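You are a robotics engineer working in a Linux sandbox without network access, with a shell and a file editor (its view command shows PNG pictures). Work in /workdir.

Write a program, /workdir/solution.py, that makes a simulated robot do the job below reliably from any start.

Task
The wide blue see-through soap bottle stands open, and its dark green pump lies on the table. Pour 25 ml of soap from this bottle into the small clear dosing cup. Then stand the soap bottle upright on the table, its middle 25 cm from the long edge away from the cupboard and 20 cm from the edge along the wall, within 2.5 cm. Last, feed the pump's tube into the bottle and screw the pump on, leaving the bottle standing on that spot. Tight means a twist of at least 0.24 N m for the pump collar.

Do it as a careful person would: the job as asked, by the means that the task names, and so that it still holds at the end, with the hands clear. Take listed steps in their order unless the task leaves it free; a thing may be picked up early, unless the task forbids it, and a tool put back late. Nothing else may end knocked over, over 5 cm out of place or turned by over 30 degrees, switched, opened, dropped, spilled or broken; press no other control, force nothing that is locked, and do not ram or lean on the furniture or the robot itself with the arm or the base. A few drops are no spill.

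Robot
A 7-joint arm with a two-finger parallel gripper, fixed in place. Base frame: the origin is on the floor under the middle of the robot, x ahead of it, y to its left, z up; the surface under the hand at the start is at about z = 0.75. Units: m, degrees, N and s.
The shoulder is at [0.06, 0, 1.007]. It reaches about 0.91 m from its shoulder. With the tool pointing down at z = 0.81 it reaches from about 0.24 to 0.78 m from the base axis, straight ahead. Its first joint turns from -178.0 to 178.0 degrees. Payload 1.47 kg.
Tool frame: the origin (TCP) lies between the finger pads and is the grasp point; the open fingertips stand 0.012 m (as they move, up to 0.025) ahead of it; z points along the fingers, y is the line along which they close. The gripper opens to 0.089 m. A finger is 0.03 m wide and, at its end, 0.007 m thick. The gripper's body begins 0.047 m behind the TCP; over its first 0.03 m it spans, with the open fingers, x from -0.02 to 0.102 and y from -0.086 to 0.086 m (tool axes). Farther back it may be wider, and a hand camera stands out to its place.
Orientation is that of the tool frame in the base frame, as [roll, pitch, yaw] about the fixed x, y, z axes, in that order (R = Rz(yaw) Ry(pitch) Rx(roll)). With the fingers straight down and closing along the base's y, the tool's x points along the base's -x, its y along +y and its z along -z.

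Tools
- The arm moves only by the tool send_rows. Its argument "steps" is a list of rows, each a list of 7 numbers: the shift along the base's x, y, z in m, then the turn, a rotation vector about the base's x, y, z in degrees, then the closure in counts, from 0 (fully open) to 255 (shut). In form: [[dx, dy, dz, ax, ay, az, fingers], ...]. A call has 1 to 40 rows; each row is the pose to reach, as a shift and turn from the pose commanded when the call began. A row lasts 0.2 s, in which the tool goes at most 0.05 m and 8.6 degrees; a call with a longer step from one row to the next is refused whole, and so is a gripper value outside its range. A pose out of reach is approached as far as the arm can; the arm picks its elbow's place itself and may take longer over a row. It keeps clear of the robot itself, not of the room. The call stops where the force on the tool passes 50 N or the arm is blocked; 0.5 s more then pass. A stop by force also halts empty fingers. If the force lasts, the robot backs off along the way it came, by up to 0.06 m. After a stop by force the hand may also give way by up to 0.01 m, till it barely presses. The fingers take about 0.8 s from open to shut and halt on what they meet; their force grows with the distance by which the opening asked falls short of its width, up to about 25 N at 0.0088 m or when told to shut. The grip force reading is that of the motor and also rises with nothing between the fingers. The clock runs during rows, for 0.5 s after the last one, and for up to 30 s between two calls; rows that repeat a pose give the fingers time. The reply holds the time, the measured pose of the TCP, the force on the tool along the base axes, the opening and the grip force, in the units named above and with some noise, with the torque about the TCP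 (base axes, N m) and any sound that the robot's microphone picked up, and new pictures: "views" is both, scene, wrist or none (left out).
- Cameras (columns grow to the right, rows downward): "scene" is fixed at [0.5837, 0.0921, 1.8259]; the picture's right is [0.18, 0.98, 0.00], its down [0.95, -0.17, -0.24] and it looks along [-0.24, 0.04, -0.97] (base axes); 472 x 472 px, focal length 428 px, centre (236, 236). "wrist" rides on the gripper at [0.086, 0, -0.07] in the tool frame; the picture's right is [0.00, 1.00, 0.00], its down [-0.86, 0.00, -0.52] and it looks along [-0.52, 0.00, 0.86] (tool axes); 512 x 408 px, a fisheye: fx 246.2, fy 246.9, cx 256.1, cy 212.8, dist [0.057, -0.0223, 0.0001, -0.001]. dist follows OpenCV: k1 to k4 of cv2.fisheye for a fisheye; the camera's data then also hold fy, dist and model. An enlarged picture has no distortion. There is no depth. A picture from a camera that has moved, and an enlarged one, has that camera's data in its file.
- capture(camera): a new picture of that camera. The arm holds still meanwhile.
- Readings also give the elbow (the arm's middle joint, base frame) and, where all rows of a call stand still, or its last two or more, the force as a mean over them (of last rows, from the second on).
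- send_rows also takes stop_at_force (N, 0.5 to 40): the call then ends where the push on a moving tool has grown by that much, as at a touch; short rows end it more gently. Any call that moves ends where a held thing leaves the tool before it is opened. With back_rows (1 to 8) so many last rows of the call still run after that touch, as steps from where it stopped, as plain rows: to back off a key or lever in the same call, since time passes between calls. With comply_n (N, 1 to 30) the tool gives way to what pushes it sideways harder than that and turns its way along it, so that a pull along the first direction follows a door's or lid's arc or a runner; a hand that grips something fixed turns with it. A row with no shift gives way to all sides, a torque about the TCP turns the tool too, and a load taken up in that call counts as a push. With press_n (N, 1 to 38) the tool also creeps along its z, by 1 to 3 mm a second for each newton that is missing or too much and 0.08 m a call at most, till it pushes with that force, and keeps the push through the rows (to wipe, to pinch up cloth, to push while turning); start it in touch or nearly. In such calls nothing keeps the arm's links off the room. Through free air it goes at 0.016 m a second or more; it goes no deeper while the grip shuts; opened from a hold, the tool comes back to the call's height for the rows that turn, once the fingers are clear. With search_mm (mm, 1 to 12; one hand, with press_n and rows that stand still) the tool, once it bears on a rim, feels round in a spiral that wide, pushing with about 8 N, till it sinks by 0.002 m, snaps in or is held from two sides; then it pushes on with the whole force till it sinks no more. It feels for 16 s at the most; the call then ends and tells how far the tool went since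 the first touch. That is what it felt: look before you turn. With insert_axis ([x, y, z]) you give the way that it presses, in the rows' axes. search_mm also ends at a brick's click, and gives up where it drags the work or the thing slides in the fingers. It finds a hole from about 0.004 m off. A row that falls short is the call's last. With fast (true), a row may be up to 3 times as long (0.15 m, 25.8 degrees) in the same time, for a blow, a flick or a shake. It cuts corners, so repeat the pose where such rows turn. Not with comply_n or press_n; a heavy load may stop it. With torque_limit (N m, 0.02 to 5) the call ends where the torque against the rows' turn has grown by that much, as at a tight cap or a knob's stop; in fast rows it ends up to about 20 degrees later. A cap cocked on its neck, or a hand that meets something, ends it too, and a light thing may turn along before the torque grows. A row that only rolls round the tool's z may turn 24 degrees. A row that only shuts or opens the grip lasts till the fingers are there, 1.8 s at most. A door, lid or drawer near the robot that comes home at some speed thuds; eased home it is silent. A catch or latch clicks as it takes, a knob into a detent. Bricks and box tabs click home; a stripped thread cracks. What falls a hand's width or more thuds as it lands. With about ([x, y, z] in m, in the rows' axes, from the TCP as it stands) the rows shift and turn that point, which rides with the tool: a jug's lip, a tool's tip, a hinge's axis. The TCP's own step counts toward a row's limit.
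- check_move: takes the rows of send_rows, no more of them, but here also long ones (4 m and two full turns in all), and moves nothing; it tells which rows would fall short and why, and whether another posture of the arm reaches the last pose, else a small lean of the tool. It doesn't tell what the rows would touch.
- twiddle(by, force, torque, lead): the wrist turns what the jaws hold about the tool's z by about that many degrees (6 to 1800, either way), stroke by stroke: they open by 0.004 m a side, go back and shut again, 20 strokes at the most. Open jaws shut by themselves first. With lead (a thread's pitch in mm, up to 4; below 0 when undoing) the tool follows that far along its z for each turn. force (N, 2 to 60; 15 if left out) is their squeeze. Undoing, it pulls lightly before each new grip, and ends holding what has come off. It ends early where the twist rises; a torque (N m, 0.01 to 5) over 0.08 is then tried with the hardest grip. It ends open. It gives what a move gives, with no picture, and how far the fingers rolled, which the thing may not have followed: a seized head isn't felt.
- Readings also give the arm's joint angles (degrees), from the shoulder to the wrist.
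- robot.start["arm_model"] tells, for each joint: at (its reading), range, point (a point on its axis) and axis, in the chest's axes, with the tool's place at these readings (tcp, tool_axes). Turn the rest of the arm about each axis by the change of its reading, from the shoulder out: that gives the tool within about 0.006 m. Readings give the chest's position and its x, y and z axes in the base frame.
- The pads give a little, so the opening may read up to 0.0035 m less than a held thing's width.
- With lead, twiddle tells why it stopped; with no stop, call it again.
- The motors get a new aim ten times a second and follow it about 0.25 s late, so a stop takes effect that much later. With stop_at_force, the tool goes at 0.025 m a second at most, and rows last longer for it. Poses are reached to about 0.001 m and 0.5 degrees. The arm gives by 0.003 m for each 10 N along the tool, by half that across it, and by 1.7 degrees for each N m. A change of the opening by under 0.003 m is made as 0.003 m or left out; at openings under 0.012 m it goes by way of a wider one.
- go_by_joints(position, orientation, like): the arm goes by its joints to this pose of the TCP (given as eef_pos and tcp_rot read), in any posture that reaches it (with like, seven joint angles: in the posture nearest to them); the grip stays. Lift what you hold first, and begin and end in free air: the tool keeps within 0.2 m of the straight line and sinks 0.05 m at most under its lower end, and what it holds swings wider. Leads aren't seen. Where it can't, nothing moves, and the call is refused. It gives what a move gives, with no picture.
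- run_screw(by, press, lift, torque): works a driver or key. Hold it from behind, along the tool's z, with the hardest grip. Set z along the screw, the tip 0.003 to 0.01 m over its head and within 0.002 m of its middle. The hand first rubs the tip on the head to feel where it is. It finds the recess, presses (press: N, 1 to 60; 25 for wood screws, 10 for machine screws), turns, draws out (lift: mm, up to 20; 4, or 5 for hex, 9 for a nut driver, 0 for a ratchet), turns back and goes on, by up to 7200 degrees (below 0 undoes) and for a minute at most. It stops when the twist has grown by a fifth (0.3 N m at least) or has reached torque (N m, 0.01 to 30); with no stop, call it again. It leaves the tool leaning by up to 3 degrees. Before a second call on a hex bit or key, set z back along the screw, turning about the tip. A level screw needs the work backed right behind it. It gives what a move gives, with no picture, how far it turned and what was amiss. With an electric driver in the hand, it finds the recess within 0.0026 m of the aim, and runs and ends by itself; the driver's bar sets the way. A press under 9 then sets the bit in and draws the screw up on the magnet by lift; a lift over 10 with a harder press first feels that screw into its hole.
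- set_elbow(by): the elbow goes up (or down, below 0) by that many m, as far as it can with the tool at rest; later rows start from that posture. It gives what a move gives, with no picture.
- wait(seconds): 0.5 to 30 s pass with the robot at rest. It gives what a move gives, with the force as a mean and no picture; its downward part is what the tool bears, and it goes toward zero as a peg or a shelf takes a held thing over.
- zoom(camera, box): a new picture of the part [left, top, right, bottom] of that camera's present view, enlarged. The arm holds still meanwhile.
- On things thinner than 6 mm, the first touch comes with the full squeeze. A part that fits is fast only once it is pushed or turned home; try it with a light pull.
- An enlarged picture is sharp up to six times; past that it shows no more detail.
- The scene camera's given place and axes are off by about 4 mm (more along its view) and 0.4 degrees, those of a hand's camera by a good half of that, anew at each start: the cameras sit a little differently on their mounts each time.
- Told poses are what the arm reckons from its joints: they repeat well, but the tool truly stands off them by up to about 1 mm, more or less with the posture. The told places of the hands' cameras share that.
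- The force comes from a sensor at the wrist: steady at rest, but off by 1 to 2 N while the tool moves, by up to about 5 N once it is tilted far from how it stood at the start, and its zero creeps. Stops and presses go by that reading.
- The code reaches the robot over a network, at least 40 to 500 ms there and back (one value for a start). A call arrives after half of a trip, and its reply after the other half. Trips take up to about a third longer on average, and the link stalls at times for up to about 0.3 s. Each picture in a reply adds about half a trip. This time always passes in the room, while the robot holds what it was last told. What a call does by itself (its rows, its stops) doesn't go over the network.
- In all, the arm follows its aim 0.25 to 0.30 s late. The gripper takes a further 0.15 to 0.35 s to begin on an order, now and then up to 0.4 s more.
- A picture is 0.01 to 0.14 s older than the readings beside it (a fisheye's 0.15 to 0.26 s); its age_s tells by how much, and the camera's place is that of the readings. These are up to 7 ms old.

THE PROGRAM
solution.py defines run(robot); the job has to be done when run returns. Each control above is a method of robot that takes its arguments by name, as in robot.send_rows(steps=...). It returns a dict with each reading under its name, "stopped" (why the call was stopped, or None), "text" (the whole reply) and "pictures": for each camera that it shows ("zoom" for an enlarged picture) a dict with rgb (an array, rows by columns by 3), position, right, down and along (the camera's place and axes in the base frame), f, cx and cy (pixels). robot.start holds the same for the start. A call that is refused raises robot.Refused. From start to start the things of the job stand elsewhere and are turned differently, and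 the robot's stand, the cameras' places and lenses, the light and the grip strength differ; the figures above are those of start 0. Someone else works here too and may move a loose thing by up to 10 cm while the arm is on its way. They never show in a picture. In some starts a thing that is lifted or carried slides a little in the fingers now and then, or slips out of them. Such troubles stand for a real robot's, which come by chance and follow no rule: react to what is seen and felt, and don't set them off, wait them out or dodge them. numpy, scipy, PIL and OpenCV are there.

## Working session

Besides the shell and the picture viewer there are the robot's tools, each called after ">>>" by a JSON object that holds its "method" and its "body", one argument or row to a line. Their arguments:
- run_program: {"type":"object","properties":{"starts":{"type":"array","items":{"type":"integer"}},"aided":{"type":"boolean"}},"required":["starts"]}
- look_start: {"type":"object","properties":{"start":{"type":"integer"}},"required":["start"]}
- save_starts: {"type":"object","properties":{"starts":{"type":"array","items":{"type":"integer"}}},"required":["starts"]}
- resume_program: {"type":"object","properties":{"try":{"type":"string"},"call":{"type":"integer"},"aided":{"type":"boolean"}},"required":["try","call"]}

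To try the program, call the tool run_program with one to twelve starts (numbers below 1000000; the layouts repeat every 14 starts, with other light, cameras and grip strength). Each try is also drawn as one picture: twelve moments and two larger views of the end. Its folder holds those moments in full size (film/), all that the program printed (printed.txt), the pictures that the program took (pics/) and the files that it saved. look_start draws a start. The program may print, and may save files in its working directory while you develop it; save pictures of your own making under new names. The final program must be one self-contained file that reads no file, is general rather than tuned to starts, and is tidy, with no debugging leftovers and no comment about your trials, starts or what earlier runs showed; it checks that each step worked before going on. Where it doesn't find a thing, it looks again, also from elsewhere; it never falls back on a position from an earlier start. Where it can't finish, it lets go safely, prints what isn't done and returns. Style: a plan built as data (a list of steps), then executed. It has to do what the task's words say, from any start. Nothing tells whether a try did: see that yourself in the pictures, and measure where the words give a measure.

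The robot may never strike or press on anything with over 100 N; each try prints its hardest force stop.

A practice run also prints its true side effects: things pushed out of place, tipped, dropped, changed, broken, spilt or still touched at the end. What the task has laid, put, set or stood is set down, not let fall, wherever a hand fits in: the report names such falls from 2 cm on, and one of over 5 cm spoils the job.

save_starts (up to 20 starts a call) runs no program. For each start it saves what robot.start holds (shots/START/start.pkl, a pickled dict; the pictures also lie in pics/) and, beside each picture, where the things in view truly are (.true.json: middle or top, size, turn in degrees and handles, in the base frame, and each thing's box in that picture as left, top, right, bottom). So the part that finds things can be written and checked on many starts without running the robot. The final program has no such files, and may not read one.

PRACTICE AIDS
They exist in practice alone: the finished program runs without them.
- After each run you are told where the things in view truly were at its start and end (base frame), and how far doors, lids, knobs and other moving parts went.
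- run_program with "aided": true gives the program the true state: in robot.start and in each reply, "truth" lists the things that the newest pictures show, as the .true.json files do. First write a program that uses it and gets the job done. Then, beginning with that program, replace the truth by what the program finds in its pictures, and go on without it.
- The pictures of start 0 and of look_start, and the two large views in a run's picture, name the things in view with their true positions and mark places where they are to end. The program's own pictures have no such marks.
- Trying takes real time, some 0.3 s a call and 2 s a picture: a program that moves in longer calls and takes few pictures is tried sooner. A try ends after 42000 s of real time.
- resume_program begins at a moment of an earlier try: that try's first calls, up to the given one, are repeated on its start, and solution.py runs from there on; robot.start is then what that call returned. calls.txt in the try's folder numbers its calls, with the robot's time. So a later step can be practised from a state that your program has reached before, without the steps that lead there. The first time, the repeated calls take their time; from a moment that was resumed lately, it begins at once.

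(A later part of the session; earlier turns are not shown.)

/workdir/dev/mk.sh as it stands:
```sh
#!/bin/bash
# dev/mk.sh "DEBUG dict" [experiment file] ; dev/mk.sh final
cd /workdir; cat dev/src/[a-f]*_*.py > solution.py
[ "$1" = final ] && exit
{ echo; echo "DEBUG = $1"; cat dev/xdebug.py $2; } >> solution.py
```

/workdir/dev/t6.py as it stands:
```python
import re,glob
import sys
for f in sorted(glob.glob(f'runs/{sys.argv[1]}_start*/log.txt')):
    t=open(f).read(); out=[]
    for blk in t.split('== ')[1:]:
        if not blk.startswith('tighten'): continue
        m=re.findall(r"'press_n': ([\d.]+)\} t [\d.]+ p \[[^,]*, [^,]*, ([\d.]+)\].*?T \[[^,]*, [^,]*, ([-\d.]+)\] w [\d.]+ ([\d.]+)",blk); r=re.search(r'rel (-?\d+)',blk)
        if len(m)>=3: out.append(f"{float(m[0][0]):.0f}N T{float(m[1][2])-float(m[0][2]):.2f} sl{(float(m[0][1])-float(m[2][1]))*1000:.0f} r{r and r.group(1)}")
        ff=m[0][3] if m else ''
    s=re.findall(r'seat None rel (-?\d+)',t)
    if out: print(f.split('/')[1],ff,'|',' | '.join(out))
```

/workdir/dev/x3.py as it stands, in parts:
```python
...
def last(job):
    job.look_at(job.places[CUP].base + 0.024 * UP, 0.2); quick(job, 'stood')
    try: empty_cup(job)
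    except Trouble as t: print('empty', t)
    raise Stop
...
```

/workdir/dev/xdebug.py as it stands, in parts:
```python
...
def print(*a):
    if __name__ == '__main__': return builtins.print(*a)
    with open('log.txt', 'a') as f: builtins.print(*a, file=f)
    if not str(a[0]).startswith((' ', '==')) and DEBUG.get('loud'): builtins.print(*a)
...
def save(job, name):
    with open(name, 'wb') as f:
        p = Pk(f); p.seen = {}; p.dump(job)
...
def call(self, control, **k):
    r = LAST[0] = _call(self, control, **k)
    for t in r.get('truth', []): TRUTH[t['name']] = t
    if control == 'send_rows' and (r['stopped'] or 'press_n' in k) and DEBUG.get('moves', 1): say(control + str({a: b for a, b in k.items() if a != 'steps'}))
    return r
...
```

>>> {"method": "run_program", "body": {
  "starts": [101,102,103,104,105,106,107,108,109,110]
}}

```text
start 101: the program ran to its end; ended at 570 s after 282 calls; force stops 0; side effects: none; picture: runs/060_start101/film.png
truly, at the start (base frame, m): soap pump bottle middle [0.397, 0.227, 0.817], turned -99.0 degrees; dosing cup middle [0.481, 0.243, 0.774], turned -113.0 degrees; table top top [0.75, -0.025, 0.75], turned 0.0 degrees; jar lid middle [0.64, -0.2, 0.779], turned 0.0 degrees; bottle cap middle [0.65, -0.33, 0.831], turned -85.0 degrees; travel jar middle [0.64, -0.2, 0.766], turned 0.0 degrees; medium travel bottle middle [0.65, -0.33, 0.793], turned -85.0 degrees
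truly, at the end (base frame, m): soap pump bottle middle [0.542, 0.408, 0.817], turned 169.0 degrees; dosing cup middle [0.481, 0.243, 0.774], turned -113.0 degrees; soap pump middle [0.546, 0.41, 0.913], slid to -0.0 (shut 0.0, open 0.011); pump swivel middle [0.542, 0.408, 0.893], turned to 0.0 degrees (shut 0.0, open 360.0); pump collar middle [0.542, 0.408, 0.825], turned 26.0 degrees; slim spray bottle middle [0.854, 0.446, 0.795], turned -25.0 degrees
truly, parts that move: soap pump slides from 0 (shut) to 11 (open) mm: -0 at the start, -0 to -0 on the way, -0 at the end; white spray button slides from 0 (shut) to 5 (open) mm: -0 at the start, -0 to -0 on the way, -0 at the end; blue spray button slides from 0 (shut) to 5 (open) mm: -0 at the start, -0 to -0 on the way, -0 at the end; pump swivel turns from 0 (shut) to 360 (open) degrees: -0 at the start, -0 to -0 on the way, 0 at the end
Done, with 24.9 ml in the cup.

start 102: the program ran to its end; ended at 469 s after 282 calls; force stops 0; side effects: none; picture: runs/060_start102/film.png
truly, at the start (base frame, m): soap pump bottle middle [0.541, 0.112, 0.817], turned -10.0 degrees; dosing cup middle [0.416, -0.035, 0.774], turned -1.0 degrees; table top top [0.7, -0.075, 0.75], turned 0.0 degrees; white spray button middle [0.699, 0.281, 0.859], slid to -0.0 (shut 0.0, open 0.005); spray hood middle [0.699, 0.281, 0.856], turned -25.0 degrees; spray top middle [0.699, 0.281, 0.803], turned -25.0 degrees; slim spray bottle middle [0.699, 0.281, 0.795], turned -25.0 degrees
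truly, at the end (base frame, m): soap pump bottle middle [0.486, 0.356, 0.817], turned -95.0 degrees; table top top [0.7, -0.075, 0.75], turned 0.0 degrees; soap pump middle [0.489, 0.357, 0.913], slid to -0.0 (shut 0.0, open 0.011); pump swivel middle [0.486, 0.356, 0.893], turned to -0.0 degrees (shut 0.0, open 360.0); pump collar middle [0.486, 0.356, 0.825], turned 24.0 degrees; white spray button middle [0.699, 0.281, 0.859], slid to -0.0 (shut 0.0, open 0.005); spray hood middle [0.699, 0.281, 0.856], turned -25.0 degrees; spray top middle [0.699, 0.281, 0.803], turned -25.0 degrees; blue spray button middle [0.761, 0.271, 0.874], slid to -0.0 (shut 0.0, open 0.005); slim spray bottle middle [0.699, 0.281, 0.795], turned -25.0 degrees; spray top middle [0.761, 0.271, 0.811], turned 20.0 degrees; tall spray bottle middle [0.761, 0.271, 0.803], turned 20.0 degrees
truly, parts that move: white spray button slides from 0 (shut) to 5 (open) mm: -0 at the start, -0 to -0 on the way, -0 at the end; soap pump slides from 0 (shut) to 11 (open) mm: -0 at the start, -0 to -0 on the way, -0 at the end; pump swivel turns from 0 (shut) to 360 (open) degrees: -0 at the start, -0 to -0 on the way, -0 at the end; blue spray button slides from 0 (shut) to 5 (open) mm: -0 at the start, -0 to -0 on the way, -0 at the end
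Done, with 25.1 ml in the cup.

start 103: the program ran to its end; ended at 667 s after 330 calls; force stops 0; side effects: none; picture: runs/060_start103/film.png
truly, at the start (base frame, m): soap pump bottle middle [0.665, 0.468, 0.817], turned -41.0 degrees; dosing cup middle [0.467, -0.096, 0.774], turned 68.0 degrees; table top top [0.7, -0.025, 0.75], turned 0.0 degrees
truly, at the end (base frame, m): soap pump bottle middle [0.487, 0.409, 0.817], turned -136.0 degrees; soap pump middle [0.484, 0.406, 0.913], slid to -0.0 (shut 0.0, open 0.011); pump swivel middle [0.487, 0.409, 0.893], turned to 0.0 degrees (shut 0.0, open 360.0); pump collar middle [0.487, 0.409, 0.825], turned -127.0 degrees; white spray button middle [0.835, 0.446, 0.859], slid to -0.0 (shut 0.0, open 0.005); spray hood middle [0.835, 0.446, 0.856], turned -25.0 degrees; spray top middle [0.835, 0.446, 0.803], turned -25.0 degrees; slim spray bottle middle [0.835, 0.446, 0.795], turned -25.0 degrees; blue spray button middle [0.896, 0.436, 0.874], slid to -0.0 (shut 0.0, open 0.005); spray top middle [0.896, 0.436, 0.811], turned 20.0 degrees; tall spray bottle middle [0.896, 0.436, 0.803], turned 20.0 degrees
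truly, parts that move: white spray button slides from 0 (shut) to 5 (open) mm: -0 at the start, -0 to -0 on the way, -0 at the end; blue spray button slides from 0 (shut) to 5 (open) mm: -0 at the start, -0 to -0 on the way, -0 at the end; soap pump slides from 0 (shut) to 11 (open) mm: -0 at the start, -0 to -0 on the way, -0 at the end; pump swivel turns from 0 (shut) to 360 (open) degrees: -0 at the start, -0 to -0 on the way, 0 at the end; kitchen scale tare button slides from 0 (shut) to 2 (open) mm: -0 at the start, -0 to -0 on the way, -0 at the end
pick up the pump: a move did not arrive: stopped in row 6: the held thing left the tool; the commanded pose is now the measured one
the pump slipped out of the fingers
pick up the pump: a move did not arrive: stopped in row 8: the held thing left the tool; the commanded pose is now the measured one
the pump slipped out of the fingers
feed the tube into the bottle: a move did not arrive: the held thing left the tool; the commanded pose is now the measured one
the pump slipped out of the fingers
Done, with 25.6 ml in the cup.

start 104: the program ran to its end; ended at 535 s after 276 calls; force stops 0; side effects: none; picture: runs/060_start104/film.png
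truly, at the start (base frame, m): soap pump bottle middle [0.41, 0.057, 0.817], turned 158.0 degrees; dosing cup middle [0.506, 0.082, 0.774], turned 87.0 degrees; table top top [0.75, -0.025, 0.75], turned 0.0 degrees
truly, at the end (base frame, m): soap pump bottle middle [0.537, 0.403, 0.817], turned 71.0 degrees; table top top [0.75, -0.025, 0.75], turned 0.0 degrees; soap pump middle [0.541, 0.403, 0.913], slid to -0.0 (shut 0.0, open 0.011); pump swivel middle [0.537, 0.403, 0.893], turned to -0.0 degrees (shut 0.0, open 360.0); pump collar middle [0.537, 0.403, 0.825], turned 1.0 degrees; white spray button middle [0.749, 0.277, 0.859], slid to -0.0 (shut 0.0, open 0.005); spray hood middle [0.749, 0.277, 0.856], turned -25.0 degrees; spray top middle [0.749, 0.277, 0.803], turned -25.0 degrees; blue spray button middle [0.811, 0.267, 0.874], slid to -0.0 (shut 0.0, open 0.005); spray top middle [0.811, 0.267, 0.811], turned 20.0 degrees; tall spray bottle middle [0.811, 0.267, 0.803], turned 20.0 degrees
truly, parts that move: white spray button slides from 0 (shut) to 5 (open) mm: -0 at the start, -0 to -0 on the way, -0 at the end; blue spray button slides from 0 (shut) to 5 (open) mm: -0 at the start, -0 to -0 on the way, -0 at the end; soap pump slides from 0 (shut) to 11 (open) mm: -0 at the start, -0 to -0 on the way, -0 at the end; pump swivel turns from 0 (shut) to 360 (open) degrees: -0 at the start, -0 to -0 on the way, -0 at the end
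Done, with 24.9 ml in the cup.

start 105: the program ran to its end; ended at 592 s after 293 calls; force stops 0; side effects: none; picture: runs/060_start105/film.png
truly, at the start (base frame, m): soap pump bottle middle [0.615, 0.453, 0.817], turned 126.0 degrees; dosing cup middle [0.469, 0.05, 0.774], turned -58.0 degrees; table top top [0.7, 0.025, 0.75], turned 0.0 degrees
truly, at the end (base frame, m): soap pump bottle middle [0.486, 0.455, 0.817], turned 65.0 degrees; dosing cup middle [0.469, 0.05, 0.774], turned -58.0 degrees; soap pump middle [0.491, 0.455, 0.913], slid to -0.0 (shut 0.0, open 0.011); pump swivel middle [0.486, 0.455, 0.893], turned to 1.4 degrees (shut 0.0, open 360.0); pump collar middle [0.486, 0.455, 0.825], turned 4.0 degrees; white spray button middle [0.699, 0.582, 0.859], slid to -0.0 (shut 0.0, open 0.005); spray hood middle [0.699, 0.582, 0.856], turned -25.0 degrees; spray top middle [0.699, 0.582, 0.803], turned -25.0 degrees; blue spray button middle [0.761, 0.572, 0.874], slid to -0.0 (shut 0.0, open 0.005); spray top middle [0.761, 0.572, 0.811], turned 20.0 degrees; slim spray bottle middle [0.699, 0.582, 0.795], turned -25.0 degrees; tall spray bottle middle [0.761, 0.572, 0.803], turned 20.0 degrees
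truly, parts that move: white spray button slides from 0 (shut) to 5 (open) mm: -0 at the start, -0 to -0 on the way, -0 at the end; blue spray button slides from 0 (shut) to 5 (open) mm: -0 at the start, -0 to -0 on the way, -0 at the end; soap pump slides from 0 (shut) to 11 (open) mm: -0 at the start, -0 to -0 on the way, -0 at the end; pump swivel turns from 0 (shut) to 360 (open) degrees: -0 at the start, -0 to 1.4 on the way, 1.4 at the end
pick up the pump: a move did not arrive: stopped in row 7: the held thing left the tool; the commanded pose is now the measured one
the pump slipped out of the fingers
Done, with 24.8 ml in the cup.

start 106: the program ran to its end; ended at 492 s after 297 calls; force stops 0; side effects: none; picture: runs/060_start106/film.png
truly, at the start (base frame, m): soap pump bottle middle [0.31, 0.141, 0.817], turned -148.0 degrees; dosing cup middle [0.268, 0.007, 0.774], turned -152.0 degrees; table top top [0.7, -0.025, 0.75], turned 0.0 degrees
truly, at the end (base frame, m): soap pump bottle middle [0.488, 0.405, 0.817], turned 87.0 degrees; soap pump middle [0.491, 0.406, 0.913], slid to -0.0 (shut 0.0, open 0.011); pump swivel middle [0.488, 0.405, 0.893], turned to -0.0 degrees (shut 0.0, open 360.0); pump collar middle [0.488, 0.405, 0.825], turned 22.0 degrees; white spray button middle [0.699, 0.482, 0.859], slid to -0.0 (shut 0.0, open 0.005); spray hood middle [0.699, 0.482, 0.856], turned -25.0 degrees; spray top middle [0.699, 0.482, 0.803], turned -25.0 degrees; blue spray button middle [0.761, 0.472, 0.874], slid to -0.0 (shut 0.0, open 0.005); spray top middle [0.761, 0.472, 0.811], turned 20.0 degrees; slim spray bottle middle [0.699, 0.482, 0.795], turned -25.0 degrees; tall spray bottle middle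 [0.761, 0.472, 0.803], turned 20.0 degrees
truly, parts that move: white spray button slides from 0 (shut) to 5 (open) mm: -0 at the start, -0 to -0 on the way, -0 at the end; blue spray button slides from 0 (shut) to 5 (open) mm: -0 at the start, -0 to -0 on the way, -0 at the end; soap pump slides from 0 (shut) to 11 (open) mm: -0 at the start, -0 to -0 on the way, -0 at the end; pump swivel turns from 0 (shut) to 360 (open) degrees: -0 at the start, -0 to -0 on the way, -0 at the end
Done, with 24.5 ml in the cup.

start 107: the program ran to its end; ended at 486 s after 281 calls; force stops 0; side effects: none; picture: runs/060_start107/film.png
truly, at the start (base frame, m): soap pump bottle middle [0.577, 0.412, 0.817], turned 158.0 degrees; dosing cup middle [0.755, 0.079, 0.774], turned -37.0 degrees; table top top [0.7, 0.025, 0.75], turned 0.0 degrees; pump collar middle [0.654, 0.289, 0.771], turned 0.0 degrees; soap pump middle [0.656, 0.201, 0.76], slid to -0.0 (shut 0.0, open 0.011)
truly, at the end (base frame, m): soap pump bottle middle [0.49, 0.457, 0.817], turned 87.0 degrees; dosing cup middle [0.755, 0.079, 0.774], turned -37.0 degrees; soap pump middle [0.486, 0.456, 0.913], slid to -0.0 (shut 0.0, open 0.011); pump swivel middle [0.49, 0.457, 0.893], turned to -0.0 degrees (shut 0.0, open 360.0); pump collar middle [0.49, 0.457, 0.825], turned -160.0 degrees; white spray button middle [0.78, 0.496, 0.859], slid to -0.0 (shut 0.0, open 0.005); spray hood middle [0.78, 0.496, 0.856], turned -25.0 degrees; spray top middle [0.78, 0.496, 0.803], turned -25.0 degrees; slim spray bottle middle [0.78, 0.496, 0.795], turned -25.0 degrees; blue spray button middle [0.841, 0.486, 0.874], slid to -0.0 (shut 0.0, open 0.005); spray top middle [0.841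, 0.486, 0.811], turned 20.0 degrees; tall spray bottle middle [0.841, 0.486, 0.803], turned 20.0 degrees
truly, parts that move: soap pump slides from 0 (shut) to 11 (open) mm: -0 at the start, -0 to -0 on the way, -0 at the end; white spray button slides from 0 (shut) to 5 (open) mm: -0 at the start, -0 to -0 on the way, -0 at the end; blue spray button slides from 0 (shut) to 5 (open) mm: -0 at the start, -0 to -0 on the way, -0 at the end; pump swivel turns from 0 (shut) to 360 (open) degrees: -0 at the start, -0 to -0 on the way, -0 at the end
feed the tube into the bottle: a move did not arrive: the held thing left the tool; the commanded pose is now the measured one
the pump slipped out of the fingers
Done, with 25.8 ml in the cup.

start 108: the program ran to its end; ended at 533 s after 292 calls; force stops 0; side effects: none; picture: runs/060_start108/film.png
truly, at the start (base frame, m): soap pump bottle middle [0.319, 0.225, 0.817], turned 84.0 degrees; dosing cup middle [0.395, 0.117, 0.774], turned -160.0 degrees; table top top [0.7, -0.025, 0.75], turned 0.0 degrees; jar lid middle [0.59, -0.2, 0.779], turned 0.0 degrees; travel jar middle [0.59, -0.2, 0.766], turned 0.0 degrees; bottle cap middle [0.6, -0.33, 0.831], turned -85.0 degrees; medium travel bottle middle [0.6, -0.33, 0.793], turned -85.0 degrees
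truly, at the end (base frame, m): soap pump bottle middle [0.486, 0.406, 0.817], turned 23.0 degrees; dosing cup middle [0.395, 0.117, 0.774], turned -160.0 degrees; soap pump middle [0.49, 0.406, 0.913], slid to -0.0 (shut 0.0, open 0.011); pump swivel middle [0.486, 0.406, 0.893], turned to -0.0 degrees (shut 0.0, open 360.0); pump collar middle [0.486, 0.406, 0.825], turned -2.0 degrees; white spray button middle [0.782, 0.446, 0.859], slid to -0.0 (shut 0.0, open 0.005); spray hood middle [0.782, 0.446, 0.856], turned -25.0 degrees; spray top middle [0.782, 0.446, 0.803], turned -25.0 degrees; slim spray bottle middle [0.782, 0.446, 0.795], turned -25.0 degrees; blue spray button middle [0.844, 0.436, 0.874], slid to -0.0 (shut 0.0, open 0.005); spray top middle [0.844, 0.436, 0.811], turned 20.0 degrees; tall spray bottle middle [0.844, 0.436, 0.803], turned 20.0 degrees
truly, parts that move: soap pump slides from 0 (shut) to 11 (open) mm: -0 at the start, -0 to -0 on the way, -0 at the end; pump swivel turns from 0 (shut) to 360 (open) degrees: -0 at the start, -0 to -0 on the way, -0 at the end; white spray button slides from 0 (shut) to 5 (open) mm: -0 at the start, -0 to -0 on the way, -0 at the end; blue spray button slides from 0 (shut) to 5 (open) mm: -0 at the start, -0 to -0 on the way, -0 at the end
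Done, with 23.6 ml in the cup.

start 109: the program ran to its end; ended at 527 s after 318 calls; force stops 0; side effects: none; picture: runs/060_start109/film.png
truly, at the start (base frame, m): soap pump bottle middle [0.471, 0.085, 0.817], turned 4.0 degrees; dosing cup middle [0.288, -0.186, 0.774], turned -100.0 degrees; table top top [0.7, -0.025, 0.75], turned 0.0 degrees; bottle cap middle [0.6, -0.33, 0.831], turned -85.0 degrees; jar lid middle [0.59, -0.2, 0.779], turned 0.0 degrees; travel jar middle [0.59, -0.2, 0.766], turned 0.0 degrees; medium travel bottle middle [0.6, -0.33, 0.793], turned -85.0 degrees; bottle cap middle [0.69, -0.335, 0.831], turned -95.0 degrees; medium travel bottle middle [0.69, -0.335, 0.793], turned -95.0 degrees; sponge middle [0.72, -0.2, 0.766]
truly, at the end (base frame, m): soap pump bottle middle [0.485, 0.398, 0.817], turned -77.0 degrees; dosing cup middle [0.288, -0.186, 0.774], turned -100.0 degrees; table top top [0.7, -0.025, 0.75], turned 0.0 degrees; soap pump middle [0.487, 0.394, 0.913], slid to -0.0 (shut 0.0, open 0.011); pump swivel middle [0.485, 0.398, 0.893], turned to 0.0 degrees (shut 0.0, open 360.0); pump collar middle [0.485, 0.398, 0.825], turned -61.0 degrees; white spray button middle [0.699, 0.318, 0.859], slid to -0.0 (shut 0.0, open 0.005); spray hood middle [0.699, 0.318, 0.856], turned -25.0 degrees; spray top middle [0.699, 0.318, 0.803], turned -25.0 degrees; blue spray button middle [0.761, 0.308, 0.874], slid to -0.0 (shut 0.0, open 0.005); slim spray bottle middle [0.699, 0.318, 0.795], turned -25.0 degrees; spray top middle [0.761, 0.308, 0.811], turned 20.0 degrees; tall spray bottle middle [0.761, 0.308, 0.803], turned 20.0 degrees
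truly, parts that move: soap pump slides from 0 (shut) to 11 (open) mm: -0 at the start, -0 to -0 on the way, -0 at the end; pump swivel turns from 0 (shut) to 360 (open) degrees: -0 at the start, -0 to -0 on the way, 0 at the end; white spray button slides from 0 (shut) to 5 (open) mm: -0 at the start, -0 to -0 on the way, -0 at the end; blue spray button slides from 0 (shut) to 5 (open) mm: -0 at the start, -0 to -0 on the way, -0 at the end; kitchen scale tare button slides from 0 (shut) to 2 (open) mm: -0 at the start, -0 to -0 on the way, -0 at the end
pick up the bottle: a move did not arrive: stopped in row 8: the held thing left the tool; the commanded pose is now the measured one
the soap bottle slipped out of the fingers
Done, with 24.6 ml in the cup.

start 110: the program ran to its end; ended at 523 s after 266 calls; force stops 0; side effects: none; picture: runs/060_start110/film.png
truly, at the start (base frame, m): soap pump bottle middle [0.393, 0.07, 0.817], turned 81.0 degrees; dosing cup middle [0.678, -0.079, 0.774], turned -80.0 degrees; table top top [0.7, -0.025, 0.75], turned 0.0 degrees
truly, at the end (base frame, m): soap pump bottle middle [0.482, 0.404, 0.817], turned -111.0 degrees; dosing cup middle [0.678, -0.079, 0.774], turned -80.0 degrees; table top top [0.7, -0.025, 0.75], turned 0.0 degrees; soap pump middle [0.486, 0.404, 0.913], slid to -0.0 (shut 0.0, open 0.011); pump swivel middle [0.482, 0.404, 0.893], turned to 0.0 degrees (shut 0.0, open 360.0); pump collar middle [0.482, 0.404, 0.825], turned 3.0 degrees; white spray button middle [0.699, 0.343, 0.859], slid to -0.0 (shut 0.0, open 0.005); spray hood middle [0.699, 0.343, 0.856], turned -25.0 degrees; spray top middle [0.699, 0.343, 0.803], turned -25.0 degrees; blue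 spray button middle [0.761, 0.333, 0.874], slid to -0.0 (shut 0.0, open 0.005); slim spray bottle middle [0.699, 0.343, 0.795], turned -25.0 degrees; spray top middle [0.761, 0.333, 0.811], turned 20.0 degrees; tall spray bottle middle [0.761, 0.333, 0.803], turned 20.0 degrees
truly, parts that move: white spray button slides from 0 (shut) to 5 (open) mm: -0 at the start, -0 to -0 on the way, -0 at the end; blue spray button slides from 0 (shut) to 5 (open) mm: -0 at the start, -0 to -0 on the way, -0 at the end; soap pump slides from 0 (shut) to 11 (open) mm: -0 at the start, -0 to -0 on the way, -0 at the end; kitchen scale tare button slides from 0 (shut) to 2 (open) mm: -0 at the start, -0 to -0 on the way, -0 at the end; pump swivel turns from 0 (shut) to 360 (open) degrees: -0 at the start, -0 to -0 on the way, 0 at the end
Done, with 24.1 ml in the cup.
```

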